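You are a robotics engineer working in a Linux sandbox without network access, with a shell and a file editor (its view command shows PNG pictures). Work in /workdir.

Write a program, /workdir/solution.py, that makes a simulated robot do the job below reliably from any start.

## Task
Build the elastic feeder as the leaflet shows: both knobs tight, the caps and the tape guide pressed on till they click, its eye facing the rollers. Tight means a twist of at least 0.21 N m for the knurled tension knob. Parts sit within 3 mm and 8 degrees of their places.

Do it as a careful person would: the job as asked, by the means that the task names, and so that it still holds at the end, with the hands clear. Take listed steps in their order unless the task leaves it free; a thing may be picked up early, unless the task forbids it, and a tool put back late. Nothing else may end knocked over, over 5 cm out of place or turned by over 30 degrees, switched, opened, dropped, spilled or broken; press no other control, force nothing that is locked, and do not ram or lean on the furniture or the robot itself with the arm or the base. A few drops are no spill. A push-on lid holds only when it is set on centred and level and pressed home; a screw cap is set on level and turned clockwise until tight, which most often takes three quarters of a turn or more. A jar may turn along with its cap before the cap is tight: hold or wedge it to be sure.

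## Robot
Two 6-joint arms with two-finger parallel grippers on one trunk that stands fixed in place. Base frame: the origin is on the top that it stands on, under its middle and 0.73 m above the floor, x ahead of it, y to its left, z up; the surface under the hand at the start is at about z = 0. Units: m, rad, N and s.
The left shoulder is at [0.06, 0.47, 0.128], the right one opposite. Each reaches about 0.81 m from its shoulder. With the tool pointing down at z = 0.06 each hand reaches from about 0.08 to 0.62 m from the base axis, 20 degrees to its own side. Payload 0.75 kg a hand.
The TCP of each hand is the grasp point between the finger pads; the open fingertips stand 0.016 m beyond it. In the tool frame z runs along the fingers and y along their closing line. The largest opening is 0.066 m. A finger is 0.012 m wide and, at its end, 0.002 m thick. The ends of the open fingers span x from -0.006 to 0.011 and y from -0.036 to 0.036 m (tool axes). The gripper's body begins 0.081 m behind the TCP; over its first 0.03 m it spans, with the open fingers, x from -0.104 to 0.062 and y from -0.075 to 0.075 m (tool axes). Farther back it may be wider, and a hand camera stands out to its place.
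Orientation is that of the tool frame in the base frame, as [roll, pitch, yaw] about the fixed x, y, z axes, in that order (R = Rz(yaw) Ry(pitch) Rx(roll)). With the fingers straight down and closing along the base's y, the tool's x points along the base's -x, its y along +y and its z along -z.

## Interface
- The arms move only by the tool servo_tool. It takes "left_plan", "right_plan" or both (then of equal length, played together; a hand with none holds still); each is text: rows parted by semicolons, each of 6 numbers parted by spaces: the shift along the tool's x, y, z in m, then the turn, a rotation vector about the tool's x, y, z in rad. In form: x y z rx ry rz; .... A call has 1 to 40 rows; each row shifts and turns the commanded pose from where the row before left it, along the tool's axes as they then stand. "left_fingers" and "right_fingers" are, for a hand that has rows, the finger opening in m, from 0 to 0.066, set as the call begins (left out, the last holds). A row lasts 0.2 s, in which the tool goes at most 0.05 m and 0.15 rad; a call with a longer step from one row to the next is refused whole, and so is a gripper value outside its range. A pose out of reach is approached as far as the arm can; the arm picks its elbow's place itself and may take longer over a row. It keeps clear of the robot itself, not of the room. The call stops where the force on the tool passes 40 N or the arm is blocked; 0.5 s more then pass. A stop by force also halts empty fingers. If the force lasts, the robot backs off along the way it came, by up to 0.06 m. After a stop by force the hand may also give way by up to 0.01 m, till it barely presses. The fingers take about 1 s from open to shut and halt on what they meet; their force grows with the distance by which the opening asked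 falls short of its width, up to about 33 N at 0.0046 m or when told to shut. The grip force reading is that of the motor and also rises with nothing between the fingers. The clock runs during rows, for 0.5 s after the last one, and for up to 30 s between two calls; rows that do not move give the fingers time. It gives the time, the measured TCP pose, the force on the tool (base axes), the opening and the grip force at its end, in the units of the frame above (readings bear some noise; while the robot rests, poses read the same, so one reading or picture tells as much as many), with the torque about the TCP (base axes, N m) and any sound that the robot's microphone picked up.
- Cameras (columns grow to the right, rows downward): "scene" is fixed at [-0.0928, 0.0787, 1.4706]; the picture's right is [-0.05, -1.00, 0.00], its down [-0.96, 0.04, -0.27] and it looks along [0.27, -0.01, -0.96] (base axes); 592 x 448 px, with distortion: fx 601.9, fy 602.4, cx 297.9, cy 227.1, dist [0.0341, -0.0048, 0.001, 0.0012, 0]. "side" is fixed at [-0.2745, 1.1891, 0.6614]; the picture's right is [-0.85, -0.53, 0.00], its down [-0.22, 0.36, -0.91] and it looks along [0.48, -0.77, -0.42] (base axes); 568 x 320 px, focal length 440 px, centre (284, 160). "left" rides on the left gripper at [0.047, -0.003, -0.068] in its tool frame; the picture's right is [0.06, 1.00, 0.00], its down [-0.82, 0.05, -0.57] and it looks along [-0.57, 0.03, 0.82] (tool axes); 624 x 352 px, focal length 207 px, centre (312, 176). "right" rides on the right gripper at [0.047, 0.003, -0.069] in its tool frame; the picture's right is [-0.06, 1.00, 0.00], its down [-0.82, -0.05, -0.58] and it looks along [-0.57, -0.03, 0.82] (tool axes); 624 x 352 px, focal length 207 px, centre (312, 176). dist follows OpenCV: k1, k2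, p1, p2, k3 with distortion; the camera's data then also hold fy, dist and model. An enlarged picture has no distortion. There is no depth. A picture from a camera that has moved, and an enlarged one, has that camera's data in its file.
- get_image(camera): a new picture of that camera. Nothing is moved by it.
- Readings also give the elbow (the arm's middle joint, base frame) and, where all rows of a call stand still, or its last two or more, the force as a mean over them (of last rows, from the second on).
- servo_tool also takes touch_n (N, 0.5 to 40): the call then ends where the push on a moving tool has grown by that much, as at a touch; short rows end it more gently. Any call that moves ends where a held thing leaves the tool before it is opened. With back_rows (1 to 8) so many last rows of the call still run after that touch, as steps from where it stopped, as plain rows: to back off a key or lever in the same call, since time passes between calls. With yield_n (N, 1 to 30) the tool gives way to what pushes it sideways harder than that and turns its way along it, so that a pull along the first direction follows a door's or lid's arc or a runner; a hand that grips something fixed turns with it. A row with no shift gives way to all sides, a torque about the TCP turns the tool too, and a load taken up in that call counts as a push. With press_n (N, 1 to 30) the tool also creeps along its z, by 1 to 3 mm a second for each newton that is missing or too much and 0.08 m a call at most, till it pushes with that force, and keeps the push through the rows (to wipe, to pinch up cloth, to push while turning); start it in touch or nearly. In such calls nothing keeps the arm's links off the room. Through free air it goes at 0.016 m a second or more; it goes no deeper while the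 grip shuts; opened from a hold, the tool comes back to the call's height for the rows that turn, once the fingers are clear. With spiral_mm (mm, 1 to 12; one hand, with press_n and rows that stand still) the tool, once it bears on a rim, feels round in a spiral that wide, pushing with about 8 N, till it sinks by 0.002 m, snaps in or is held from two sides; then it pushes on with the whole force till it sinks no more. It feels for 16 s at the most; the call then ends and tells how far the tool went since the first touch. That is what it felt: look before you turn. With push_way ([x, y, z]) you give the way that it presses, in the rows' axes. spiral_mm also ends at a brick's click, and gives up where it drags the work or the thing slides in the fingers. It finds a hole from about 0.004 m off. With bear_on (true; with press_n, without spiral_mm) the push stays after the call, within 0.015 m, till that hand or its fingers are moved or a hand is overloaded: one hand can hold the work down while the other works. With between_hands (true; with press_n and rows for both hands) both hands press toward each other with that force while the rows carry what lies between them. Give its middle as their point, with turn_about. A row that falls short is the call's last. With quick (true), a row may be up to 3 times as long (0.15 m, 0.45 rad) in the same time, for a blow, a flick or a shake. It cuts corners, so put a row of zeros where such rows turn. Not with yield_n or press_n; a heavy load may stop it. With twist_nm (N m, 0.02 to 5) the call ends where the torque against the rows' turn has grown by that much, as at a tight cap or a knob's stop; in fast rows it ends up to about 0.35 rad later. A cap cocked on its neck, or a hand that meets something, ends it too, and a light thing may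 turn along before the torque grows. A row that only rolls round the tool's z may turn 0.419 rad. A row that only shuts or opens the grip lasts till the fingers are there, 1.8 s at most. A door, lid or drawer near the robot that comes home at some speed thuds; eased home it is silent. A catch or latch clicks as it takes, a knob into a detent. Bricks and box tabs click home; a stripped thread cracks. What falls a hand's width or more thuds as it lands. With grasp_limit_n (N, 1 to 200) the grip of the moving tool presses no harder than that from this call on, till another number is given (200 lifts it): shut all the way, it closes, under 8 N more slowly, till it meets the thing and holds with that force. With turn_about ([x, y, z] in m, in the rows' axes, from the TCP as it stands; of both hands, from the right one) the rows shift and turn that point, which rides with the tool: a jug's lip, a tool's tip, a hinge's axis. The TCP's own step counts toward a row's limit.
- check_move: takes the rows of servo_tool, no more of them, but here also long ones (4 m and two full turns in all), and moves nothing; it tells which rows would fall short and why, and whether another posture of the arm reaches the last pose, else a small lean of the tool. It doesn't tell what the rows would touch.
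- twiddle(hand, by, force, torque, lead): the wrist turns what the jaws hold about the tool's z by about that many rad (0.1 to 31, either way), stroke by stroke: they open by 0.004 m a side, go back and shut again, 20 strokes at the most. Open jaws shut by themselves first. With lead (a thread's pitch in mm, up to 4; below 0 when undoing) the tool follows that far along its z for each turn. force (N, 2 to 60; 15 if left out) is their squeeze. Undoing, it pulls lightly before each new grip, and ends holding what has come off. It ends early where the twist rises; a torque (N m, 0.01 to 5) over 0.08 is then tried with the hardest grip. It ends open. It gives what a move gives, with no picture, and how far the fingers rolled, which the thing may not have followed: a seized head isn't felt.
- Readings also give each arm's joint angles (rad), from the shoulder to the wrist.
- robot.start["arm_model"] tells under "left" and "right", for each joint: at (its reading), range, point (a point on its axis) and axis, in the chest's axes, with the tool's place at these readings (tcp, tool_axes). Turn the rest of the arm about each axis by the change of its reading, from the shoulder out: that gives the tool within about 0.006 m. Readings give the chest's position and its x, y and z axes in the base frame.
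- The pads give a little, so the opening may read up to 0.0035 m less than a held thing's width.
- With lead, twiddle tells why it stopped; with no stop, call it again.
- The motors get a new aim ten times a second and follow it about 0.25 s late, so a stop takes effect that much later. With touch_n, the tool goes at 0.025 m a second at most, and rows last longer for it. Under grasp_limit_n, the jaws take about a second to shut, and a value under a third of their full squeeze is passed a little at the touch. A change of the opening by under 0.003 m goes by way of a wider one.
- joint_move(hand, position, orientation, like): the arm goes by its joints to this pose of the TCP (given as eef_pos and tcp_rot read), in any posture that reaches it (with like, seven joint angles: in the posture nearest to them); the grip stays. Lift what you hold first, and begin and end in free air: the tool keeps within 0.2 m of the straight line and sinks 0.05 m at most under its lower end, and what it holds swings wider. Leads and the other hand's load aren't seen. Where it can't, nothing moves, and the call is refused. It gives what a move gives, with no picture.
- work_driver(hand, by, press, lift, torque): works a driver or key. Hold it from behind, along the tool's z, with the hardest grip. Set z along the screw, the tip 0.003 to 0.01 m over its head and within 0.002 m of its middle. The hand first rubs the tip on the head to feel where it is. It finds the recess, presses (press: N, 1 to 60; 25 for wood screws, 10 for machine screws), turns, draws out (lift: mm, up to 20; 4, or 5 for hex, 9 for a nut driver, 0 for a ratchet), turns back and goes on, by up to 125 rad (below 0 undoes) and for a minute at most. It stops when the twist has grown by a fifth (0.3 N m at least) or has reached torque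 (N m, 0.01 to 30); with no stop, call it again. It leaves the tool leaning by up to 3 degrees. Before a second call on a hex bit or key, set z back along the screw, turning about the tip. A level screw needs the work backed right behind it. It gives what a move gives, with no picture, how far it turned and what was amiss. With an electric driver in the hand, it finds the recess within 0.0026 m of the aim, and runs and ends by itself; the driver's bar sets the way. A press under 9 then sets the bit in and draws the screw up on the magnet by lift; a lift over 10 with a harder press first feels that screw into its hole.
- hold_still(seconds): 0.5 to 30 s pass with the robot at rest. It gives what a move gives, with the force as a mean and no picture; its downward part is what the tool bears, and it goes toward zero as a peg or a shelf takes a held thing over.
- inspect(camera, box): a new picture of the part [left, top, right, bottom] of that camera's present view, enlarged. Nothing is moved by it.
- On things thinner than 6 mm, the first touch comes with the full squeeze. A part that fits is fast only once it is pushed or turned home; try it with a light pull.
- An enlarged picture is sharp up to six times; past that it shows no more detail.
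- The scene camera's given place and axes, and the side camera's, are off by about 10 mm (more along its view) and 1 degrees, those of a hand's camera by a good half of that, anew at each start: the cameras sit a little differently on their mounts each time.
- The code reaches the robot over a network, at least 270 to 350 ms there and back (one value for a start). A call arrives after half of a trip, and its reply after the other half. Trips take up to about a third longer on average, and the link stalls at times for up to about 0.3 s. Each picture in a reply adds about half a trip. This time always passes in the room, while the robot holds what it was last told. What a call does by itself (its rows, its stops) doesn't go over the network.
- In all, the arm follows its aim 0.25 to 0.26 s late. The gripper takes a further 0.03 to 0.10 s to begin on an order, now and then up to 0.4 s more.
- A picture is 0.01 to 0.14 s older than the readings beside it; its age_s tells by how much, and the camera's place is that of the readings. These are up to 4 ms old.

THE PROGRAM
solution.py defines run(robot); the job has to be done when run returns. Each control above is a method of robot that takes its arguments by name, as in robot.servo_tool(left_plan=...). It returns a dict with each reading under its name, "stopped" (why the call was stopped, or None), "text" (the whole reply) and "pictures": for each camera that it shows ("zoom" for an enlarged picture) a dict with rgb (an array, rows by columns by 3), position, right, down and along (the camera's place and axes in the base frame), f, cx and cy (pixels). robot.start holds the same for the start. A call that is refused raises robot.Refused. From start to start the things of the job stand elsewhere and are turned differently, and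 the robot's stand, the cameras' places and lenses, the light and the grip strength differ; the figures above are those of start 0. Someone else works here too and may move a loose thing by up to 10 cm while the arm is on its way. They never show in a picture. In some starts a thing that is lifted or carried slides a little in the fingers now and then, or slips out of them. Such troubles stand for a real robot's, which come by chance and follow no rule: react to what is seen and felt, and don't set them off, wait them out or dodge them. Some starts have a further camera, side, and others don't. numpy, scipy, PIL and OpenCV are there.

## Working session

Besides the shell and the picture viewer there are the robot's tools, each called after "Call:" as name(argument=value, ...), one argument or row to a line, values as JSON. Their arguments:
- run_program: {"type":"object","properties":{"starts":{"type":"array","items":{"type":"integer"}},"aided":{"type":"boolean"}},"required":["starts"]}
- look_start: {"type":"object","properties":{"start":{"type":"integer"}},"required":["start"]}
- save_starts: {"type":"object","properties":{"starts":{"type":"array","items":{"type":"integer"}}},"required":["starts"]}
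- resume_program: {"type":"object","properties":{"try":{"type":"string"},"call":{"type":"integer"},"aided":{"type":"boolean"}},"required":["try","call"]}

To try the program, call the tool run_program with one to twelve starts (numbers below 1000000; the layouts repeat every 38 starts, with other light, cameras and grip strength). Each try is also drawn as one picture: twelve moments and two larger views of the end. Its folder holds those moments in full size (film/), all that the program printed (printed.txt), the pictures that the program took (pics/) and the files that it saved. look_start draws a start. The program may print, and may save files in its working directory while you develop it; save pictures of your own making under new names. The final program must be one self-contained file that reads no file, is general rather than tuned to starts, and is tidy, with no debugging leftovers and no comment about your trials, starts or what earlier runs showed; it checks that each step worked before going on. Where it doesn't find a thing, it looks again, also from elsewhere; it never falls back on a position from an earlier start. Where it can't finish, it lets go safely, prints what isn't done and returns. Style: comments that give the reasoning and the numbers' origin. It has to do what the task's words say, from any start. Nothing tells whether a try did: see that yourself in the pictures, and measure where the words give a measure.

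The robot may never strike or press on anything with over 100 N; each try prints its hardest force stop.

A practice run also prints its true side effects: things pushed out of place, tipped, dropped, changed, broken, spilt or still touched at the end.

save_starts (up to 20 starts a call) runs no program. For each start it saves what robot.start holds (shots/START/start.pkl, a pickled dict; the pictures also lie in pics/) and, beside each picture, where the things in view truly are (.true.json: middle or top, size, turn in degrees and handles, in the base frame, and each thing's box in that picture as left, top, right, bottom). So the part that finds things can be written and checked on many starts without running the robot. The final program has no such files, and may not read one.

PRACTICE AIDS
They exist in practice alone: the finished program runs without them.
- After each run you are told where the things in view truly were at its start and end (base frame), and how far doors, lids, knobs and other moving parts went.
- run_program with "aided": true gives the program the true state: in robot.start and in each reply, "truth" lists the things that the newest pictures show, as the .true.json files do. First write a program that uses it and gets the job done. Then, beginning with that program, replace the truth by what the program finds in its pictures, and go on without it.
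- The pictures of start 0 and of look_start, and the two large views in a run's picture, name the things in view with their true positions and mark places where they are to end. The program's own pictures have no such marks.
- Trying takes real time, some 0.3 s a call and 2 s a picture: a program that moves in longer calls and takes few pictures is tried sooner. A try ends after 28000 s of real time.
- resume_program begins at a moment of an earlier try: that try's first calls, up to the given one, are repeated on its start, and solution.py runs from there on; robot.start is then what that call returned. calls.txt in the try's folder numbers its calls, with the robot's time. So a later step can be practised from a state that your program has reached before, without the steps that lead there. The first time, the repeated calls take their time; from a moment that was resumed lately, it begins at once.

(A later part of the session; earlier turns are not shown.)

```bash
cd /workdir && cat src/g_plan.py; sed -n 1,200p src/h_work.py
```

```text
# ---------------------------------------------------------------- choosing the arm and the grip

# How far above a part's foot the fingertips stay, in mm: deep grips hold best and press in line.
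TIP_HEIGHT = {"small roller": 7, "large roller": 7, "spool": 22, "guide": 8, "cap": 4.5, "knob": 3,
              "collar": 2.5, "bridge": 2, "pad": 2, "plate": 2}
# Leaning the fingers outward lengthens the reach by 0.2 m per rad; leaning them back keeps the hand off the shoulder.
TILTS = np.array([0.0, 0.12, 0.24, 0.36, 0.48, -0.26, -0.52])
ROUND = np.arange(-180, 180, 10) * DEG
# The gap between each open finger and a part: wide to take it, narrow among the pins.
WIDE_GAP, NARROW_GAP = 8 * MM, 4 * MM
# The corners of the fingertips in the tool frame, and the most that the hand can lean before its body meets the table.
TIPS, STEEP = np.array([[-3, 0, 16], [6, 0, 16]]) * MM, 40 * DEG


def grip_on(part, yaw, tilt):
    """The tool's pose in the frame of a part that it holds."""
    tool = pointing_down((0, 0, 0), yaw, tilt)
    tips = TIP_HEIGHT[part.kind] * MM
    held = min(part.shape.height - tips, 0.024)
    # The middle of the pads' touch lies on the part's axis. The fingers are centred 2 mm off the tool's z,
    # but a knob belongs on that z, round which the wrist rolls.
    tool[:2, 3] = -apply(tool, [0 if part.kind == "knob" else 2 * MM, 0, 0.016 - held / 2])[:2]
    tool[2, 3] = tips - apply(tool, TIPS)[:, 2].min()
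    return tool


def grip_across(shape, lean, yaw, tilt):
    """The tool's pose, in the frame on the table under a part with this lean, with the pads' ends on the part's middle."""
    tool = pointing_down((0, 0, 0), yaw, tilt)
    tool[:3, 3] = apply(attitude(shape, lean), UP * shape.height / 2) - apply(tool, [2 * MM, 0, 12 * MM])
    return shifted(tool, UP * max(0, 2.5 * MM - apply(tool, TIPS)[:, 2].min()))


def rise_over(part):
    """How far the hand rises from its grip until the fingertips are level with the part's top."""
    return part.top - (2 if part.lean else TIP_HEIGHT[part.kind]) * MM


def opening_for(part, gap):
    return min(0.066, 2 * (part.shape.radius + gap))


def turns_allowed(part):
    """Yaws of a grip in the part's frame: the bridge is held across, the guide's eye must lie between the fingers."""
    if part.kind == "bridge":
        return np.array([-90, 90]) * DEG
    if part.kind == "guide":
        return np.array([-110, -100, -90, -80, -70, 70, 80, 90, 100, 110]) * DEG
    return ROUND


class Surroundings:
    """The table as it is for one part: all else on it, with ever wider margins."""

    def __init__(self, table, part):
        self.part, self.mishaps, self.base = part, table.mishaps, table.calibration.base
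        self.reliefs = [table.relief(margin, [part]) for margin in (1.5 * MM, 4 * MM, 8 * MM, 14 * MM)]

    def site(self, pose, gap=WIDE_GAP):
        return Site(self, pose, rise_over(self.part) + 0.03, gap)

    def pin_site(self, step):
        return Site(self, self.base @ step.at(step.rest), step.entry - step.rest + 0.02, NARROW_GAP)

    def free_places(self, near, count):
        """Free places on the table, at least 4 cm apart and as close as can be to all the points near."""
        relief, shape = self.reliefs[0], self.part.shape
        room = cv2.distanceTransform((relief.heights == 0).astype(np.uint8), cv2.DIST_L2, 5) * relief.CELL
        places = places_in(np.array([[0.1, -0.5], [0.56, 0.5]]), 0.01)
        # Close to its shoulder an arm has to fold up too far.
        places = places[np.min([np.linalg.norm((places - shoulder)[:, :2], axis=1) for shoulder in SHOULDER.values()], 0) > 0.26]
        spare = room[relief.cells(places)] - shape.radius
        # Room for the fingers is worth a longer reach.
        rank = np.max([np.linalg.norm(places[:, :2] - point[:2], axis=1) for point in near], 0) - 2 * np.minimum(spare, 0.04)
        chosen = []
        for i in np.argsort(rank):
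            if len(chosen) < count and spare[i] > 0.012 and all(np.linalg.norm(places[i] - other) > 0.04 for other in chosen) \
                    and self.stands(places[i]):
                chosen.append(places[i])
        return chosen

    def stands(self, place):
        """The poses in which the part has room to stand at this place."""
        poses = [on_table(*place[:2], yaw) for yaw in (np.arange(0, 180, 30) * DEG if self.part.kind in ORIENTED else [0])]
        return [pose for pose in poses if self.reliefs[2].headroom(apply(pose, self.part.shape.foot)) >= 0]

    def free_sites(self, near):
        return [self.site(pose) for place in self.free_places(near, 10) for pose in self.stands(place)]


class Site:
    """A place where a part is taken or put, with the room round it. The hand comes down to it by rise."""

    def __init__(self, surroundings, pose, rise, gap):
        self.surroundings, self.part, self.pose, self.rise, self.gap = surroundings, surroundings.part, pose, rise, gap
        self.points = hand_points(opening_for(self.part, 0), opening_for(self.part, gap))
        self.known = {}

    def cost(self, arm, grip):
        """How awkward this grip is here, from 0 to about 8; infinite where it can't be had."""
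        tool = self.pose @ grip
        q = np.array([arm.readings_at(tool), arm.readings_at(shifted(tool, UP * self.rise))])
        spare = min((q - JOINT_LOW).min(), (JOINT_HIGH - q).min())
        if spare < 0.02:
            return np.inf
        points = apply(tool, self.points)
        room = sum(relief.headroom(points) > 0 for relief in self.surroundings.reliefs)
        # What has gone wrong from one side is better tried from another.
        mishaps = sum(np.linalg.norm((tool - other)[:2, 3]) < 0.03 and np.linalg.norm(turn_of(inverse(tool) @ other)) < 0.4
                      for other in self.surroundings.mishaps)
        return (np.inf, 6, 2, 0.5, 0)[room] + 8 * max(0, 0.25 - spare) + 6 * max(0, q[0, 2] - 2.5) + 0.1 * abs(q[0, 5]) + 2 * mishaps

    def costs(self, arm):
        """The costs of all grips, by tilt and yaw."""
        if arm not in self.known:
            self.known[arm] = np.array([[self.cost(arm, grip_on(self.part, yaw, tilt)) for yaw in turns_allowed(self.part)]
                                        for tilt in TILTS])
        return self.known[arm]


class Carry:
    """The best way for one hand to take a part from source to target; its cost is infinite if there is none."""

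    def __init__(self, arms, source, target):
        self.source, self.target, self.part = source, target, source.part
        yaws = turns_allowed(self.part)
        # A knob's knurled rim holds poorly in leaning fingers.
        leaning = (14 if self.part.kind == "knob" else 4) * abs(TILTS)[:, None, None]
        total = np.array([source.costs(arm)[:, :, None] + target.costs(arm)[:, None] + leaning for arm in arms])
        if self.part.kind in ORIENTED:
            # These fit only one way round, or half a turn from it.
            total[..., abs(np.sin(yaws[:, None] - yaws)) > 0.01] = np.inf
        best = hand, tilt, first, last = np.unravel_index(np.argmin(total), total.shape)
        self.cost, self.arm = total[best], arms[hand]
        self.grip, self.last_grip = (grip_on(self.part, yaws[k], TILTS[tilt]) for k in (first, last))
        self.spin = yaws[last] - yaws[first]


class Righting:
    """The best carry for a fallen part. Taken with the wrist leant toward its top and set down with the wrist leant the
    other way, it makes nearly a quarter turn. Where the hand can't lean so, it is first moved to where it can."""
    TURNS, MOVES = [(np.pi, STEEP), (0, -STEEP)], [(np.pi, 0), (0, 0)]  # the hand's yaw and tilt

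    def __init__(self, arms, surroundings):
        self.part, self.cost, self.spin = surroundings.part, np.inf, 0.0
        self.source, shape = surroundings.site(self.part.pose), self.part.shape
        for arm in arms:
            spots = surroundings.free_places([self.part.position, SHOULDER[arm.side]], 20)
            for yaw, tilt in self.TURNS + self.MOVES:
                grips = [grip_across(shape, self.part.lean, turn, tilt) for turn in ([yaw] if self.part.lean == ON_SIDE else ROUND)]
                grip = min(grips, key=lambda grip: self.source.cost(arm, grip))
                taking, lean = self.source.cost(arm, grip) + 8 * (not tilt), self.part.lean - ON_SIDE * bool(tilt)
                last_grip = grip_across(shape, lean, yaw, -tilt)
                for target in [surroundings.site(on_table(*spot[:2], turn)) for spot in spots for turn in ROUND[::2] if taking < self.cost]:
                    cost = taking + target.cost(arm, last_grip)
                    if lean and cost < self.cost:
                        cost += min(target.cost(arm, grip_across(shape, lean, *turn)) for turn in self.TURNS)
                    if cost < self.cost:
                        self.cost, self.arm, self.grip, self.target, self.last_grip = cost, arm, grip, target, last_grip


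def plan_step(table, arms, part, step):
    """The next carry that brings this part to its seat, and the cost of all that are needed.

    Where no hand can do it well alone, the part is first put down where the other hand can take it.
    """
    surroundings, plans = Surroundings(table, part), []
    if part.lean:
        righting = Righting(arms, surroundings)
        return righting.cost + 10, righting, False
    target = surroundings.pin_site(step)
    for gap, surcharge in ((WIDE_GAP, 0), (NARROW_GAP, 4)):
        source = surroundings.site(part.pose, gap)
        direct = Carry(arms, source, target)
        plans.append((direct.cost + surcharge, direct))
        for spot in surroundings.free_sites(SHOULDER.values()) if direct.cost > 4 else []:
            first = Carry(arms, source, spot)
            plans.append((first.cost + Carry(arms, spot, target).cost + 4 + surcharge, first))
        if min(cost for cost, _ in plans) < 10:
            break
    cost, carry = min(plans, key=lambda plan: plan[0])
    return cost, carry, carry.target is target


def plan_strokes(table, arms, knob, pose):
    """The arm, its tilt and its yaws, clockwise, for the longest strokes on a knob at this pose; None if there are none."""
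    site, yaws = Site(Surroundings(table, knob), pose, rise_over(knob) + 0.02, WIDE_GAP), turns_allowed(knob)
    plans = []
    for arm in arms:
        for tilt, costs in zip(TILTS, site.costs(arm)):
            for first in range(len(yaws)):
                order = (first - np.arange(len(yaws))) % len(yaws)
                length = np.argmin(costs[order] < 5)
                if length > 3:
                    merit = length - 10 * (tilt != 0) - 20 * abs(tilt) - 2 * costs[order[:length]].mean()
                    plans.append((merit, arm, tilt, yaws[first] - 10 * DEG * np.arange(length)))
    return max(plans, key=lambda plan: plan[0])[1:] if plans else None


# ---------------------------------------------------------------- the way there

def yaw_of(tool):
    return heading(tool[:3, 1]) - np.pi / 2


def route(arm, goal, points, roomy, tight):
    """Tool poses from where the arm is to goal: round its shoulder, and as high as things on the way need.

    Beside things too tall to pass over, the relief with the tight margin counts in place of the roomy one.
    """
    start, pivot = arm.aimed_pose, SHOULDER[arm.side]
    ends = []
    for T in (start, goal):
        angle, waist = heading(T[:3, 3] - pivot), heading(T[:3, 3] - T[:3, 2] * HAND - pivot)
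        ends.append([np.hypot(*(T[:2, 3] - pivot[:2])), angle, T[2, 3], wrap(yaw_of(T) - waist) + wrap(waist - angle)])
    ends = np.array(ends)
    lean = [about_z(-yaw_of(T)) @ T[:3, :3] for T in (start, goal)]
    change = ends[1] - ends[0]
    count = int(max(np.hypot(change[0], change[1] * ends[:, 0].max()) / 0.025, abs(change[1] + change[3]) / 0.1,
                    abs(change[3]) / 0.1)) + 2
    apart = np.maximum(0, abs(np.subtract.outer(np.arange(count), np.arange(count))) - 1)
    ways = []
    for inward in (0, 0.04, 0.08, 0.14, 0.22):
        poses, lift, blocked = [], [], 0
        for share in np.linspace(0, 1, count):
            r, angle, z, yaw = ends[0] + change * share
            r -= inward * min(1, 1.5 * np.sin(np.pi * share))
            turn = about_z(angle + yaw) @ lean[0] @ turn_by(turn_of(lean[0].T @ lean[1]) * share)
            poses.append(frame((pivot[0] + r * np.cos(angle), pivot[1] + r * np.sin(angle), z), turn))
            below = apply(poses[-1], points)
            # Any loose part may have been moved, so the way also clears the tallest of them everywhere.
            gaps = [np.minimum(relief.gaps(below), below[:, 2] - SHAPES["spool"].top) for relief in (roomy, tight)]
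            # No lift clears the robot's pole: such a way only counts as a bad one.
            blocked += sum(gap.min() < -0.4 for gap in gaps)
            needs = [0.015 - gap[gap > -0.4].min(initial=0.015) for gap in gaps]
            lift.append(needs[int(needs[0] > needs[1] + 0.12)])
        # Rise one step early and sink one late, and no steeper than 1 in 1.
        lift = (np.array(lift) - 0.025 * apart).max(1)
        poses = [shifted(T, UP * min(up, 0.3)) for T, up in zip(poses, lift)]
        ways.append((lift.max() + 0.3 * inward + 0.2 * blocked + 0.05 * sum(not arm.reaches(T) for T in poses), poses))
    return min(ways, key=lambda way: way[0])[1]


# ---------------------------------------------------------------- doing the job

class Setback(Exception):
    """Something went wrong that a fresh attempt can mend."""


class Unfinished(Exception):
    """The job can't go on."""


# At this height the fingertips, and whatever they hold, are above the finished feeder.
CLEAR = 0.17
# The knobs' thread: its pitch, and more turning (rad) than its 39 rad of length can take.
PITCH, LONGEST_TURN = 1.25 * MM, 60


def is_tight(twists):
    """Whether these readings of a knob's twist, each good to 0.03 N m, show more than the 0.21 N m asked.

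    Up to 0.06 N m of a reading is the wrist's friction. The aim is 0.35 N m, but weak fingers begin to slip there.
    """
    return len(twists) >= 3 and np.mean(sorted(twists)[-3:]) > (0.35 if len(twists) < 10 else 0.3)


def resting(arm, aside=False):
    """Where an idle hand waits: out of the other's way, or (aside) out of the scene camera's view as well."""
    sign = np.sign(SHOULDER[arm.side][1])
    return pointing_down((0.12, 0.76 * sign, 0.3), 1.36 * sign) if aside else pointing_down((0.33, 0.5 * sign, 0.3), 0)


class Job:
    # Views of the base (back, height, yaw, tilt) that differ enough to tell the joints' offsets apart.
    VIEWS = [(0.1, 0.24, 0, 0), (0.1, 0.2, 1.3, 0), (0.1, 0.2, -1.3, 0), (0.02, 0.17, 0, 0.45), (0.2, 0.2, 0, 0.3)]

    def __init__(self, robot):
        self.calibration = Calibration()
        self.arms = [Arm(robot, side, self.calibration) for side in SHOULDER]
        self.overview, self.table = Overview(robot), Table(self.calibration)
        self.base_lost = False
        self.hint = None  # where a part that has gone missing was last known to be
        self.done = []

    # ------------------------------------------------------------ moving

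    def check(self, arm):
        if arm.load and arm.width < 1.5 * MM:
            raise Setback("the %s slipped out" % arm.load.kind)
        if arm.hitch or np.linalg.norm((arm.pose - arm.aimed_pose)[:3, 3]) > 0.02:
            arm.lost = True
            raise Setback("the %s arm was held up: %s" % (arm.side, arm.hitch or "it didn't arrive"))

    def lift(self, arm):
        """Takes a hand straight up out of whatever it is among."""
        if arm.aimed_pose[2, 3] < CLEAR - 5 * MM:
            arm.rise(CLEAR - arm.aimed_pose[2, 3])
        if arm.lost:
            arm.jump(arm.aimed_pose)

    def travel(self, arm, goal, fingers=None):
        """Takes a hand over everything on the table to goal, after the other has made room."""
        other = self.arms[arm is self.arms[0]]
        if abs(other.pose[1, 3]) < 0.45 or other.pose[2, 3] < 0.25:
            self.move(other, resting(other))
        self.move(arm, goal, fingers)

    def move(self, arm, goal, fingers=None):
        if arm.lost:
            self.lift(arm)
        points = hand_points(arm.width, fingers or arm.width)
        if arm.load:
            points = np.vstack([points, apply(inverse(arm.grip), hull(arm.load.shape))])
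        arm.land(goal, route(arm, goal, points, *(self.table.relief(margin, [arm.load]) for margin in (15 * MM, 2 * MM))), fingers)
        self.check(arm)

    def clear_view(self):
        for arm in self.arms:
            if np.linalg.norm((arm.pose - resting(arm, aside=True))[:3, 3]) > 0.08:
                self.travel(arm, resting(arm, aside=True))
        return self.overview.look()

    def view_of(self, arm, point, back, height, yaw=0.0, tilt=0.0):
        """A tool pose whose camera looks at point from the shoulder's side, drawn in until it is free and in reach."""
        way, relief, points = heading(point - SHOULDER[arm.side]), self.table.relief(15 * MM), hand_points(0.066)
        for back in back + np.arange(0, 0.4, 0.02):
            pose = pointing_down((*(point - about_z(way)[:, 0] * back)[:2], height), way + yaw, tilt)
            if arm.reaches(pose) and relief.headroom(apply(pose, points)) > 0.015:
                return pose
        return None

    def sweep(self, near=None):
        """Pictures from the hands, with the area that each shows well; first those closest to near."""
        spots = [(arm, SHOULDER[arm.side] + about_z(angle * np.sign(SHOULDER[arm.side][1]))[:, 0] * reach)
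                 for arm in self.arms for angle, reach in ((0.3, 0.34), (0.2, 0.56), (-0.3, 0.56), (-0.5, 0.3), (-0.75, 0.56), (-1.2, 0.45))]
        if near is not None:
            spots.sort(key=lambda spot: np.linalg.norm((spot[1] - near)[:2]))
        for arm, spot in spots:
            yield self.look_down(arm, spot), around(spot, 0.2)

    def look_down(self, arm, spot):
        pose = self.view_of(arm, spot, 0.1, 0.22)
        self.travel(arm, resting(arm) if pose is None else pose, fingers=0.066)
        return arm.look()

    def nearest_arm(self, position):
        return min(self.arms, key=lambda arm: np.linalg.norm(position - SHOULDER[arm.side]))

    # ------------------------------------------------------------ getting to know the table

    def base_in(self, picture):
        """The base's pose in this picture's camera, the right way round, or None."""
        place = find_base(picture)
        spread = np.diag([0.02, 0.02, 0.03, 0.02, 0.02, 0.05]) ** 2
        fit = place is not None and fit_base(picture, inverse(picture.pose) @ on_table(*place), spread, 30)
        verdict = lettering(picture, fit[0]) if fit else 0
        #D dbg('base_in', place, verdict)
        if abs(verdict) < 0.08:
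            return None
        return fit[0] if verdict > 0 else fit[0] @ frame(turn=about_z(np.pi))

    def locate_base(self):
        """Finds the base anew: in the scene picture, else with the hands."""
        for picture, _ in chain([(self.clear_view(), AREA)], self.sweep(np.array([0.25, 0, 0]))):
            pose = self.base_in(picture)
            if pose is not None:
                pose = picture.pose @ pose
                return self.calibration.place_base([*pose[:2, 3], heading(pose[:, 0])], 0.02)
        raise Unfinished("the feeder base isn't to be found")

    def calibrate(self, arm):
        """Looks at the base from several sides until the arm's errors are known; returns the pictures."""
        for _ in range(3):
            pictures = []
            for view in self.VIEWS:
                pose = self.view_of(arm, self.calibration.base[:3, 3], *view)
                if pose is not None:
                    self.travel(arm, pose, fingers=0.066)
                    picture = arm.look()
                    if self.calibration.see_base(arm.side, arm.q, picture, 60 if len(pictures) < 3 else 14) is not None:
                        pictures.append((picture, arm.q))
            if len(pictures) >= len(self.VIEWS) - 1:
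                for picture, q in pictures:
                    picture.pose = self.calibration.camera(arm.side, q)
                return [picture for picture, _ in pictures]
            self.locate_base()
        raise Unfinished("the %s hand can't make out the base" % arm.side)

    def prepare(self):
        for arm in self.arms:
            arm.jump(resting(arm))
        self.locate_base()
        pictures = [picture for arm in self.arms for picture in self.calibrate(arm)]
        whole = self.clear_view()
        pose = self.base_in(whole)
        if pose is not None:
            correction = self.calibration.base @ inverse(pose) @ inverse(whole.pose)
            # A camera is a few centimetres and degrees off at most; more would mean that the base has moved.
            if np.linalg.norm((whole.pose @ pose - self.calibration.base)[:3, 3]) < 0.06 and np.linalg.norm(turn_of(correction)) < 6 * DEG:
                self.overview.correction, whole.pose = correction, correction @ whole.pose
        self.table.leaflet = find_leaflet(pictures + [whole])
        #D dbg('leaflet', None if self.table.leaflet is None else self.table.leaflet[:2, 3])
        for picture in self.overview.tiles(whole, places_in(AREA, 0.02)):
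            self.table.absorb(picture)
        # Every part is also something to keep clear of, so all are sought before any is touched.
        for picture in pictures:
            if self.table.missing():
                self.table.absorb(picture, around(self.calibration.base[:3, 3], 0.25))
        if self.table.missing():
            for picture, area in self.sweep():
                self.table.absorb(picture, area)
                if not self.table.missing():
                    break
        #D dbg('missing', self.table.missing())
        for part in self.table.loose:
            part.doubtful = False
        return True

    def search(self, found, near):
        """Looks again until found(): from above the place near, then everywhere, each time less strictly."""
        def looks():
            if near is not None:
                # What is dropped bounces up to 0.11 m away.
                picture = self.look_down(self.nearest_arm(near), near)
                yield from ((picture, around(near, 0.18), 0), (picture, around(near, 0.12), 0.45))
            for lenience in (0, 0.2, 0.45):
                whole = self.clear_view()
                for area in ([] if near is None else [around(near, 0.12)]) + [AREA]:
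                    for picture in self.overview.tiles(whole, places_in(area, 0.02)):
                        yield picture, AREA, lenience
                yield from ((*look, lenience) for look in self.sweep(near))

        for look in looks():
            self.table.absorb(*look)
            if found():
                return

    # ------------------------------------------------------------ close looks

    def see_loose(self, arm, part, slack):
```

```bash
cd /workdir && sed -n 200,662p src/h_work.py | head -c 29500
```

```text
    def see_loose(self, arm, part, slack):
        """A loose part's pose from an enlarged picture; a part that isn't there is struck off."""
        picture, lean = arm.zoom_on(part.shape, part.pose @ attitude(part.shape, part.lean), slack + 4 * MM), part.lean
        score, pose = fit_resting(picture, part.shape, part.pose, lean, slack)
        if part.doubtful or score < CRISP:
            # Taken for upright, a fallen part seems to be up to 2 cm from where it is.
            picture, part.doubtful = arm.zoom_on(part.shape, part.pose, 0.03), False
            fits = [(*fit_resting(picture, part.shape, part.pose @ frame(turn=about_z(yaw)), other, 0.02), other)
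                    for other in part.shape.leans for yaw in (ROUND[::2] if other == ON_SIDE else [0])]
            #D dbg('leans', part.kind, [round(max(f[0] for f in fits if f[2] == o), 2) for o in part.shape.leans], np.round([f[0] for f in fits if f[2] == ON_SIDE], 2)); KEEP.setdefault('exam', []).append((picture.n, part.kind, part.pose))
            # It is the lesser harm to turn an upright part over in vain.
            score, pose, part.lean = max(fits, key=lambda fit: fit[0] + 0.05 * (fit[2] == ON_HEAD))
        #D before = part.pose; note_fit('table', part, picture, pose @ attitude(part.shape, part.lean), score, 0)
        # Of so many ways to lie, one fits anything a little.
        if score < CRISP + 0.12 * bool(part.lean):
            self.table.loose.remove(part)
            self.table.refuted.append(part)
            #D dbg('measure', part.kind, 'FAILED', round(score, 2))
            raise Setback("the %s isn't where it was seen" % part.kind)
        part.seen(picture, pose)
        #D dbg('measure', part.kind, ((part.pose - before)[:2, 3] / MM).round(1), 'yaw', round(heading(part.pose[:, 0]) / DEG), 'z', round((picture.pose @ pose)[2, 3] / MM, 1), round(score, 2))
        if part.lean != lean:
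            raise Setback("the %s isn't the way up that was thought" % part.kind)
        # The height as this camera sees it is the one that fits this hand.
        return frame((picture.pose @ pose)[:3, 3], part.pose[:3, :3])

    def see_load(self, arm):
        """Measures how the held part sits in the fingers, where it may have slid or tipped; False if it can't."""
        part, grip, best = arm.load, arm.grip, CRISP
        # Shutting shifts a part between the fingers. After that it can only slide along the pads or turn between them.
        near = [0.4 * MM, 0.4 * MM, 1 * MM, 0.008, 0.015, 0.01] if part.crispness else [1 * MM, 2 * MM, 0.6 * MM, 0.01, 0.015, 0.03]
        far = [0.01, near[1], 0.01, near[3], 0.5, near[5]]
        usual = max(0.45, 0.85 * part.crispness)
        for reach, sideways, lean, spread in ((2 * MM, 2 * MM, 3 * DEG, near), (9 * MM, 1 * MM, 33 * DEG, far)):
            picture = arm.zoom_on(part.shape, arm.pose @ inverse(grip), reach + 3 * MM)
            tool = inverse(picture.pose) @ arm.pose
            steps = steps_of(span(reach, MM), span(sideways, MM), span(reach, MM), 0, span(lean, 3 * DEG), 0)
            pose, score = fit_shape(picture, part.shape, tool @ inverse(grip), steps, np.r_[spread[:5], spread[5] * (part.kind == "bridge")],
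                                    pivot=grip @ frame((0, 0, 8 * MM)))
            #D note_fit('hand', part, picture, pose, score, 0); d = six_of(grip @ inverse(tool) @ pose); dbg('load', part.kind, ((inverse(tool) @ pose)[:3, 3] / MM).round(1), 'moved', (d[:3] / MM).round(1), (d[3:] / DEG).round(1), round(score, 2))
            if score > best:
                arm.grip = inverse(turn_to_eye(picture, pose, 20 * DEG) if part.kind == "guide" else pose) @ tool
                part.crispness, best = score, score + 0.03
            if score > usual:
                break
        return best > CRISP

    def see_base(self, arm):
        """The base's pose as this hand sees it now; what is left of the arm's errors is then the same for both."""
        picture = arm.look()
        self.calibration.loosen_base(0.3 * MM)
        pose = self.calibration.see_base(arm.side, arm.q, picture, 14)
        if pose is None:
            self.base_lost = True
            raise Setback("the base isn't where it was")
        return self.calibration.camera(arm.side, arm.q) @ pose

    def see_on_pin(self, arm, part, base, highest):
        """A part's frame on the base if it shows on its pin with its foot no higher than that, else None."""
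        step, lowest = part.step, part.step.seat[2, 3] - 3 * MM
        middle = base @ step.at((lowest + highest) / 2)
        picture = arm.zoom_on(part.shape, middle, (highest - lowest) / 3 + 4 * MM)
        # The pin holds it to within half a millimetre sideways.
        steps = steps_of(span(0.6 * MM, 0.6 * MM), span(0.6 * MM, 0.6 * MM), span((highest - lowest) / 2, 0.7 * MM), 0, 0, 0)
        pose, score = fit_shape(picture, part.shape, inverse(picture.pose) @ middle, steps,
                                [0.4 * MM, 0.4 * MM, 0.1, 0.005, 0.005, 0.005 * (part.kind == "bridge")])
        found = inverse(base) @ picture.pose @ (turn_to_eye(picture, pose, 90 * DEG) if part.kind == "guide" else pose)
        #D note_fit('pin', part, picture, pose, score, 0, inverse(picture.pose) @ base @ step.seat); dbg('on pin', part.kind, ((found - step.seat)[:3, 3] / MM).round(1), 'yaw %.1f' % (heading(found[:, 0]) / DEG), round(score, 2))
        # What lies under a part has edges much like its own, the rollers' for the bridge most of all.
        if score < (0.6 if part.kind == "bridge" else 0.39) or np.linalg.norm((found - step.seat)[:2, 3]) > 3 * MM:
            return None
        return frame(found[:3, 3], about_z(heading(found[:, 0])))

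    # ------------------------------------------------------------ taking and putting down

    def grasp(self, arm, part, grip, pose, locate):
        """Lines the open fingers up just over a part, goes down and shuts them.

        locate() measures the part's pose anew; the last one is returned.
        """
        for _ in range(3):
            for _ in range(3):
                if not arm.settle(shifted(pose @ grip, UP * (rise_over(part) + 6 * MM)), 1.2 * MM):
                    break
                self.check(arm)
                pose = locate()
            arm.jump(arm.lower(pose @ grip))
            if 1.2 * MM < -arm.miss(pose @ grip)[2] < 6 * MM and not arm.hitch:
                arm.jump(arm.lower(shifted(arm.aimed_pose, UP * arm.miss(pose @ grip)[2])))
            self.check(arm)
            # A little too high, the fingertips may be on the table; on a part they would be 6 mm too high at least.
            outward, sideways, up, _ = arm.miss(pose @ grip)
            if np.hypot(outward, sideways) < 2.5 * MM and abs(up) < 3.5 * MM:
                break
            arm.rise(rise_over(part) + 0.012)
        else:
            raise Setback("the fingers don't get down round the %s" % part.kind)
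        self.shut_on(arm, part)
        arm.load, arm.grip, part.crispness = part, inverse(pose) @ arm.pose, 0.0
        return pose

    def shut_on(self, arm, part):
        opening = arm.width
        arm.set_fingers(0)
        if not arm.holds(part):
            arm.set_fingers(opening)
            raise Setback("the fingers missed the %s" % part.kind)

    def pick(self, carry, winding):
        arm, part = carry.arm, carry.part
        planned = part.pose
        self.travel(arm, shifted(part.pose @ carry.grip, UP * max(rise_over(part) + 0.03, 0.065)), opening_for(part, carry.source.gap))
        self.table.absorb(arm.look(), around(part.position, 0.1))
        if part not in self.table.loose:
            raise Setback("the %s has gone" % part.kind)
        pose = self.see_loose(arm, part, 10 * MM)
        if part.winding != winding:
            raise Setback("this spool isn't the %s one" % winding)
        site = Surroundings(self.table, part).site(part.pose, carry.source.gap)
        if site.cost(arm, carry.grip) > carry.source.cost(arm, carry.grip) + 2.5 or abs(six_of(inverse(planned) @ part.pose)[5]) > 0.3:
            raise Setback("things lie otherwise than planned")
        self.grasp(arm, part, carry.grip, pose, lambda: self.see_loose(arm, part, 4 * MM))
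        self.table.loose.remove(part)
        # From here on the frame is the part's own, turned so that it ends square with its target's.
        arm.grip, part.lean = inverse(attitude(part.shape, part.lean)) @ frame(turn=about_z(carry.spin)) @ arm.grip, 0
        self.see_load(arm)

    def release(self, arm, gap):
        """Lets go. The push is taken off first, or the hand would lurch down as it opens."""
        part = arm.load
        arm.ease()
        arm.load = None
        arm.set_fingers(opening_for(part, gap))

    def put_down(self, arm, site, grip):
        """Puts the held part down at a site, with the hand as the grip that was planned for there has it."""
        part, place, tool = arm.load, site.pose[:3, 3], site.pose @ grip
        # Something may have been moved there. The view is from the side, since the load hides what is under it.
        view = self.view_of(arm, place, 0.12, 0.2, yaw=np.copysign(1.3, -arm.aim[5]))
        if view is not None:
            self.travel(arm, view)
            self.table.absorb(arm.look(), around(place, 0.03))
            if self.table.relief(8 * MM, [part]).headroom(apply(site.pose, part.shape.foot)) < 0:
                raise Setback("the place for the %s is taken" % part.kind)
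        self.travel(arm, shifted(tool, UP * 0.07))
        self.see_load(arm)
        # A part that has tipped in the fingers is levelled if there is room for that; else it rights itself on the table.
        if np.linalg.norm(turn_of(inverse(grip) @ arm.grip)) < 0.6 and np.isfinite(site.cost(arm, arm.grip)):
            tool = site.pose @ arm.grip
        tool = shifted(tool, -UP * apply(tool, np.vstack([TIPS, apply(inverse(arm.grip), hull(part.shape))]))[:, 2].min())
        arm.land(shifted(tool, UP * 0.012))
        self.check(arm)
        arm.go(arm.lower(tool), step=4 * MM, rest=1)
        arm.push(3)
        if (arm.pose - tool)[2, 3] > 6 * MM:
            raise Setback("the %s didn't get down to the table" % part.kind)
        part.left_at(arm.pose @ inverse(arm.grip))
        self.release(arm, site.gap)
        self.table.loose.append(part)
        arm.rise(rise_over(part) + 0.02)

    def put_aside(self, arm):
        """Puts the held part down at whichever free place nearby suits the way that it is held."""
        part = arm.load
        self.table.assign(part, None)
        sites = Surroundings(self.table, part).free_sites([arm.pose[:3, 3], SHOULDER[arm.side]])
        options = [(site.cost(arm, grip) + surcharge, yaw, site, grip) for site in sites
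                   for yaw in ([0, np.pi] if part.kind in ORIENTED else np.arange(0, 360, 20) * DEG)
                   for grip, surcharge in ((frame(turn=about_z(yaw)) @ arm.grip, 0), (grip_on(part, yaw + yaw_of(arm.grip), 0), 10))]
        cost, yaw, site, grip = min(options, key=lambda option: option[0], default=(np.inf, 0, None, None))
        if not np.isfinite(cost):
            raise Unfinished("there is no place to put the %s down" % part.kind)
        arm.grip = frame(turn=about_z(yaw)) @ arm.grip
        self.put_down(arm, site, grip)

    # ------------------------------------------------------------ fitting a part

    def offset(self, arm, step):
        """Looks at the held part and the base: the base's pose, the part's worst miss sideways, and its height."""
        if not self.see_load(arm):
            raise Setback("the %s can't be made out in the hand" % step.kind)
        base = self.see_base(arm)
        pose, bores = inverse(base) @ arm.pose @ inverse(arm.grip), arm.load.shape.bores * [1, 1, 0]
        miss = np.linalg.norm((apply(pose, bores) - apply(step.seat, bores))[:, :2], axis=1).max()
        #D dbg('offset', ((pose - step.seat)[:2, 3] / MM).round(2), 'miss %.2f' % (miss / MM), 'over entry %.1f' % ((pose[2, 3] - step.entry) / MM), (turn_of(pose) / DEG).round(1))
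        return base, miss, pose[2, 3]

    @staticmethod
    def felt_height(arm, base):
        return (inverse(base) @ arm.pose @ inverse(arm.grip))[2, 3]

    def line_up(self, arm, step, aside):
        """Brings the held part to 6 mm over its pin's tip, and aside; returns the base's pose, or None if it isn't in line."""
        # A bore is 0.5 mm wider in radius than its pin, and the bevels lead in as much again.
        for within in np.array([0.6, 0.6, 0.6, 0.6, 0.8, 0.8, 1.0]) * MM:
            base = self.offset(arm, step)[0]
            seated = base @ step.at(step.rest) @ arm.grip
            room = self.table.relief(0, [arm.load]).headroom(apply(seated, hand_points(arm.width)))
            if not arm.reaches(seated) or room < -5 * MM:
                raise Setback("the %s sits too badly in the fingers" % step.kind)
            if not arm.settle(shifted(base @ step.at(step.entry + 6 * MM) @ arm.grip, aside), within):
                return base
            self.check(arm)
        return None

    def thread(self, arm, step):
        """Lines the held part up over its pin and lowers it onto the tip; returns the base's pose."""
        self.table.assign(arm.load, step)
        self.hint = apply(self.calibration.base, step.at(0)[:3, 3])
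        self.travel(arm, self.calibration.base @ step.at(step.entry + 0.018) @ arm.grip)
        for push in (1.2, 2.4, -0.4):
            # A push on a bevel makes the arm give way sideways, so the aim lies against that by a newton or two.
            # While it sinks, the hand also creeps on by 0.2 mm the way that the waist last turned.
            aside = -push * arm.give - about_z(arm.aim[0])[:, 1] * 0.2 * MM
            base = self.line_up(arm, step, aside)
            if base is None:
                continue
            # On the tip it would stay 6 mm short; the arm is soft enough for that to do no harm.
            arm.jump(arm.lower(shifted(base @ step.at(step.entry - 6 * MM) @ arm.grip, aside)))
            self.check(arm)
            blocked = self.felt_height(arm, base) > step.entry - 2 * MM
            #D dbg('entered', step.kind, '%.1f' % ((self.felt_height(arm, base) - step.entry) / MM), 'BLOCKED' if blocked else '')
            # A click in the pause for a picture would go unheard.
            if step.clicks and not blocked:
                return base
            base, miss, height = self.offset(arm, step)
            # A knob sinks only half as far as the others, so it has to be better in line to count as on.
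            margin = (1.6 if step.kind == "knob" else 3) * MM
            if miss < margin and height < step.entry - margin:
                return base
            arm.rise(0.018)
            self.check(arm)
        raise Setback("the %s won't go onto the pin" % step.kind)

    def press(self, arm, step, base):
        """Takes the held part down its pin, pushes it home and lets go; returns the height at which it was felt to stop."""
        arm.sounds.clear()
        height = (inverse(base) @ arm.aimed_pose @ inverse(arm.grip))[2, 3]
        # The arm pushes with 1 to 2 N for each mm that it aims too low, so short stages keep a jam harmless.
        for stage in np.linspace(height, min(height, step.rest), int(abs(height - step.rest) / 0.016) + 2)[1:]:
            arm.go(arm.lower(base @ step.at(stage) @ arm.grip), step=4 * MM, rest=1)
            if self.felt_height(arm, base) > stage + 9 * MM or arm.hitch:
                break
        else:
            # It takes about 9 N to click; at 23 N the fingers slide.
            for force in [12, 20] if step.clicks else [3]:
                if "snap" not in arm.sounds[-1:] and not arm.hitch:
                    arm.push(force)
        height = self.felt_height(arm, base)
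        #D dbg('pressed', step.kind, 'height %.1f' % ((height - step.rest) / MM), arm.sounds)
        self.release(arm, NARROW_GAP)
        return height

    def confirm(self, arm, part, felt):
        """Sees that a part just let go is home, and takes the hand off it."""
        step = part.step
        seen = self.see_on_pin(arm, part, self.see_base(arm), max(felt, step.rest) + 8 * MM)
        arm.rise(max(step.entry - step.rest, part.shape.top) + 0.01)
        # With the pin through it a part can't have gone elsewhere, even if the picture shows it poorly. A knob can.
        if seen is None and step.kind == "knob" or (felt if seen is None else seen[2, 3]) > step.rest + 2.5 * MM:
            raise Setback("%s isn't down" % step)
        if seen is not None and step.kind == "guide" and abs(heading(seen[:, 0])) > 6 * DEG:
            raise Setback("the guide's eye doesn't face the rollers")
        if step.clicks and "snap" not in arm.sounds[-1:]:
            # What stays silent and down under two more full pushes has clicked unheard between two calls.
            part.silent_presses = 1 if arm.sounds else part.silent_presses + 1
            if part.silent_presses < 3:
                raise Setback("%s hasn't clicked" % step)

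    def visit(self, arm, part, grip, gap):
        """Brings the open hand over a part's pin; returns the base's pose and the part's frame on it."""
        step = part.step
        self.travel(arm, self.calibration.base @ step.at(step.entry + rise_over(part) + 0.012) @ grip, opening_for(part, gap))
        for _ in range(2):
            base = self.see_base(arm)
            seen = self.see_on_pin(arm, part, base, step.entry + 2 * MM)
            if seen is not None:
                return base, seen
            arm.land(shifted(arm.aimed_pose, UP * 0.02))
            self.check(arm)
        self.table.assign(part, None)
        raise Setback("the %s isn't on its pin" % part.kind)

    def retake(self, part):
        """Takes a fresh hold of a part that is on its pin but not known to be home; returns the arm and the base's pose."""
        site = Surroundings(self.table, part).pin_site(part.step)
        carry = Carry(self.arms, site, site)
        if not np.isfinite(carry.cost):
            raise Unfinished("no hand can get at %s" % part.step)
        base, seen = self.visit(carry.arm, part, carry.grip, NARROW_GAP)
        pose = self.grasp(carry.arm, part, carry.grip, base @ seen, lambda: self.see_base(carry.arm) @ seen)
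        return carry.arm, pose @ inverse(seen)

    # ------------------------------------------------------------ the knobs

    def stroke(self, arm, knob, tool, yaw, last, twists):
        """Turns the held knob from yaw toward last, or until it is tight; returns the yaw reached.

        tool(yaw) is the hand's pose. Twists that are felt are added to the list.
        """
        single_steps, most = 2, len(twists) + 12
        while yaw > last + 0.09 and not is_tight(twists) and len(twists) < most:
            # The twist grows by 0.7 N m per rad and fades at rest, so once it is felt it is read after every 0.08 rad.
            path = [arm.readings_at(tool(turn)) for turn in np.arange(yaw, last, -0.08)[1:36]]
            if single_steps:
                arm.follow(path[:1])
            else:
                arm.follow(path, twist_nm=0.14)
            yaw += wrap(yaw_of(arm.aimed_pose) - yaw_of(tool(yaw)))
            #D dbg('stroke', 'yaw %.2f' % yaw, 'twist %.3f' % arm.twist)
            if not arm.holds(knob):
                raise Setback("the fingers slid off the knob")
            if arm.twist > 0.13:
                twists.append(arm.twist)
            single_steps = 3 if arm.hitch or arm.twist > 0.13 else max(single_steps - 1, 0)
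        return yaw

    def tighten(self, knob):
        """Screws a knob down, stroke by stroke, until it is tight."""
        step, opening = knob.step, opening_for(knob, WIDE_GAP)
        plan = plan_strokes(self.table, self.arms, knob, self.calibration.base @ step.at(step.rest))
        if plan is None:
            raise Unfinished("no hand can turn %s" % step)
        arm, tilt, yaws = plan
        base, seen = self.visit(arm, knob, grip_on(knob, yaws[0], tilt), WIDE_GAP)
        height, turned, twists = min(seen[2, 3], step.rest), 0.0, []

        def tool(yaw, rise=0.0):
            # The knob is upright, however the base seems to lean.
            return frame(apply(base, step.at(height + rise)[:3, 3]), self.calibration.base[:3, :3]) @ grip_on(knob, yaw, tilt)

        while True:
            if turned > LONGEST_TURN or len(twists) > 60:
                raise Unfinished("%s doesn't get tight" % step)
            # The knob belongs on the axis that the wrist rolls round.
            for _ in range(4):
                base = self.see_base(arm)
                if not arm.settle(tool(yaws[0]), 0.9 * MM):
                    break
                self.check(arm)
            self.shut_on(arm, knob)
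            try:
                # Aiming a little low lets the hand follow the thread.
                yaw = self.stroke(arm, knob, lambda turn: tool(turn, -1.5 * MM), yaws[0], yaws[-1], twists)
            finally:
                arm.set_fingers(opening)
            turned += yaws[0] - yaw
            height = max(height - PITCH * (yaws[0] - yaw) / (2 * np.pi), step.seat[2, 3])
            #D dbg('turned %.2f' % turned, is_tight(twists), np.round(twists, 2))
            if is_tight(twists):
                break
            if arm.lost:
                self.travel(arm, tool(yaws[0], rise_over(knob) + 0.012))
            else:
                arm.land(tool(yaws[0]), [tool(turn, 4 * MM) for turn in yaws[yaws > yaw][::-3]])
                self.check(arm)
        seen = self.see_on_pin(arm, knob, self.see_base(arm), step.entry)
        arm.rise(rise_over(knob) + 0.02)
        if seen is not None and seen[2, 3] > step.seat[2, 3] + 3.5 * MM:
            raise Unfinished("%s is stiff before it is down" % step)

    # ------------------------------------------------------------ one step, with fresh attempts

    def fetch(self, step):
        """Picks up a part for this step; returns the arm, or None if it was only put within the other hand's reach."""
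        def candidates():
            return [part for part in self.table.loose if part.kind == step.kind and part.winding == step.winding]

        # A spool that was only seen from above, where its flange hides the winding, is looked at first.
        hints = [part.position for part in self.table.loose if step.winding and part.kind == step.kind and not part.winding]
        # A dropped part is sought at once, even if its twin would do, since it may lie in the way.
        if not candidates() or step.kind in self.table.missing():
            self.search(lambda: candidates() and step.kind not in self.table.missing(), (hints + [self.hint])[0])
        if not candidates():
            raise Unfinished("the %s isn't to be found" % step.kind)
        cost, carry, direct = min((plan_step(self.table, self.arms, part, step) for part in candidates()),
                                  key=lambda plan: plan[0] - 10 * plan[1].part.score)
        part, self.hint = carry.part, carry.part.position
        if not np.isfinite(cost):
            self.table.absorb(self.look_down(self.nearest_arm(part.position), part.position), around(part.position, 0.15))
            raise Setback("no hand can take the %s" % part.kind)
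        #D dbg('==', step, carry.arm.side, 'cost %.1f' % cost, 'direct' if direct else 'via %s' % carry.target.pose[:2, 3], part.position[:2].round(3), 'tilt %.2f' % np.arccos(-carry.grip[2, 2]), 'lean %.1f' % part.lean)
        self.pick(carry, step.winding)
        return carry.arm if direct else self.put_down(carry.arm, carry.target, carry.last_grip)

    def attempt(self, step):
        """One go at a step, from however far it has got; True once the step is done."""
        part = next((part for part in self.table.fitted if part.step is step), None)
        if part is None:
            arm = self.fetch(step)
            if arm is None:
                return False
            part, base = arm.load, self.thread(arm, step)
            self.confirm(arm, part, self.press(arm, step, base))
        elif step.kind != "knob":
            arm, base = self.retake(part)
            self.confirm(arm, part, self.press(arm, step, base))
        if step.kind == "knob":
            self.tighten(part)
        return True

    def recover(self):
        """Frees both hands. What is still held is put down; what was dropped is sought by the next attempt."""
        for arm in self.arms:
            self.lift(arm)
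            if arm.load:
                arm.set_fingers(0)
                if arm.width < 1.5 * MM:
                    part, arm.load, self.hint = arm.load, None, arm.pose[:3, 3] * [1, 1, 0]
                    # Only what slips out right over its pin can have fallen onto it.
                    if part.step and np.linalg.norm((apply(self.calibration.base, part.step.seat[:3, 3]) - self.hint)[:2]) > 0.03:
                        self.table.assign(part, None)
        for arm in self.arms:
            if arm.load:
                self.put_aside(arm)
        if self.base_lost:
            self.locate_base()
            self.calibrate(self.nearest_arm(self.calibration.base[:3, 3]))
            self.base_lost = False

    def insist(self, action, troubled=False):
        """Repeats an action, with the hands freed after each setback, until it reports success."""
        reason, self.hint, self.table.mishaps = "a part is put down and taken up again without end", None, []
        for _ in range(20):
            try:
                if troubled:
                    self.recover()
                troubled = False
                if action():
                    return
            except Setback as setback:
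                #D dbg('SETBACK', setback)
                troubled, reason = True, setback
                self.table.mishaps += [arm.pose for arm in self.arms if arm.pose[2, 3] < 0.2]
        raise Unfinished(reason)

    def build(self):
        self.insist(self.prepare)
        for step in STEPS:
            self.insist(lambda: self.attempt(step))
            self.done.append(step)
            #D note_step(self, step)

    def stand_clear(self):
        """Puts down whatever is held and takes both hands away."""
        self.base_lost = False
        self.insist(self.clear_view, troubled=True)


def run(robot):
    job = Job(robot)
    #D KEEP['job'] = job
    try:
        job.build()
        print("The feeder is built.")
    except (Unfinished, robot.Refused) as reason:
        undone = [str(step) for step in STEPS if step not in job.done]
        #D undone = undone[:1]; dbg('UNFINISHED', reason)
        print("Stopped because %s. Not done: %s." % (reason, "; ".join(undone)))
    try:
        job.stand_clear()
    except (Unfinished, robot.Refused) as reason:
        print("The hands aren't clear: %s." % reason)
```

```bash
cd /workdir && ls; ls dev | head -80; ls shots | head -50; find . -iname '*leaf*' | head; ls runs tries 2>/dev/null | tail -30
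```

```text
dbg.txt
dev
pics
runs
shots
solution.py
src
src_v2
src_v3
src_v4
src_v5
src_v6
start0
t_lay.py
t_lay2.py
a1.py
a10.py
a11.py
a2.py
a3.py
a4.py
a5.py
a6.py
a7.py
a8.py
a9.py
b1.py
b2.py
b3.py
b4.py
b5.py
b6.py
b7.py
b8.py
b9.py
build.py
c1.py
c10.py
c2.py
c3.py
c4.py
c5.py
c6.py
c7.py
c8.py
c9.py
d1.py
d10.py
d11.py
d12.py
d13.py
d14.py
d15.py
d2.py
d20.py
d21.py
d22.py
d23.py
d24.py
d25.py
d26.py
d3.py
d30.py
d31.py
d32.py
d33.py
d34.py
d35.py
d4.py
d40.py
d41.py
d42.py
d5.py
d6.py
d7.py
d8.py
d9.py
e1.py
e10.py
e11.py
e12.py
e13.py
e14.py
e2.py
e3.py
e4.py
e5.py
e6.py
e7.py
e8.py
e9.py
fv.py
jl.py
jl2.py
ld.py
0
1
10
11
12
13
14
15
16
17
18
19
2
3
4
5
6
7
8
9
019_start6
019_start7
019_start8
019_start9
020_start11
020_start15
020_start18
020_start5
020_start6
020_start7
020_start8
020_start9
021_start0
022_start11
022_start4
023_start4
024_start11
024_start15
024_start18
024_start6
024_start9
025_start2
026_start12
026_start7
027_start10
027_start12
027_start13
027_start14
027_start16
027_start19
```

```bash
cd /workdir; ls start0/pics; ls runs/027_start10; ls runs/027_start10/pics | head -20; cat dev/sum.sh; cat dev/build.py
```

```text
000_left.json
000_left.png
000_right.json
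000_right.png
000_scene.json
000_scene.png
000_side.json
000_side.png
calls.txt
dbg.txt
film
film.png
log.pkl
pics
printed.txt
solution.py
000_left.json
000_left.png
000_right.json
000_right.png
000_scene.json
000_scene.png
000_side.json
000_side.png
001_left.json
001_left.png
002_right.json
002_right.png
012_scene.json
012_scene.png
017_left.json
017_left.png
021_left.json
021_left.png
025_left.json
025_left.png
#!/bin/bash
for d in /workdir/runs/$1_start*; do echo "--- $d"; grep -E 'SETBACK|REFUSED|UNFIN|BLOCKED|FAILED|Trace|Error|turned.*True|on pin guide|leans' $d/dbg.txt | sed -E 's/ +/ /g; s/(leans [a-z ]+\[[^]]*\]).*/\1/' | cut -c1-140; echo "snaps: $(grep -cE "pressed (cap|guide).*snap" $d/dbg.txt)"; done
import glob,re,sys
s=''.join(open(f).read() for f in sorted(glob.glob('/workdir/src/*.py')))
if sys.argv[1:]==['final']: s=re.sub(r'(?m)^ *#D .*\n','',s)
else: s=re.sub(r'(?m)^( *)#D ',r'\1',s)+''.join(open(f).read() for f in sys.argv[1:])+open('/workdir/dev/rec.py').read()
compile(s,'solution.py','exec'); open('/workdir/solution.py','w').write(s); print(s.count('\n'),'lines')
```

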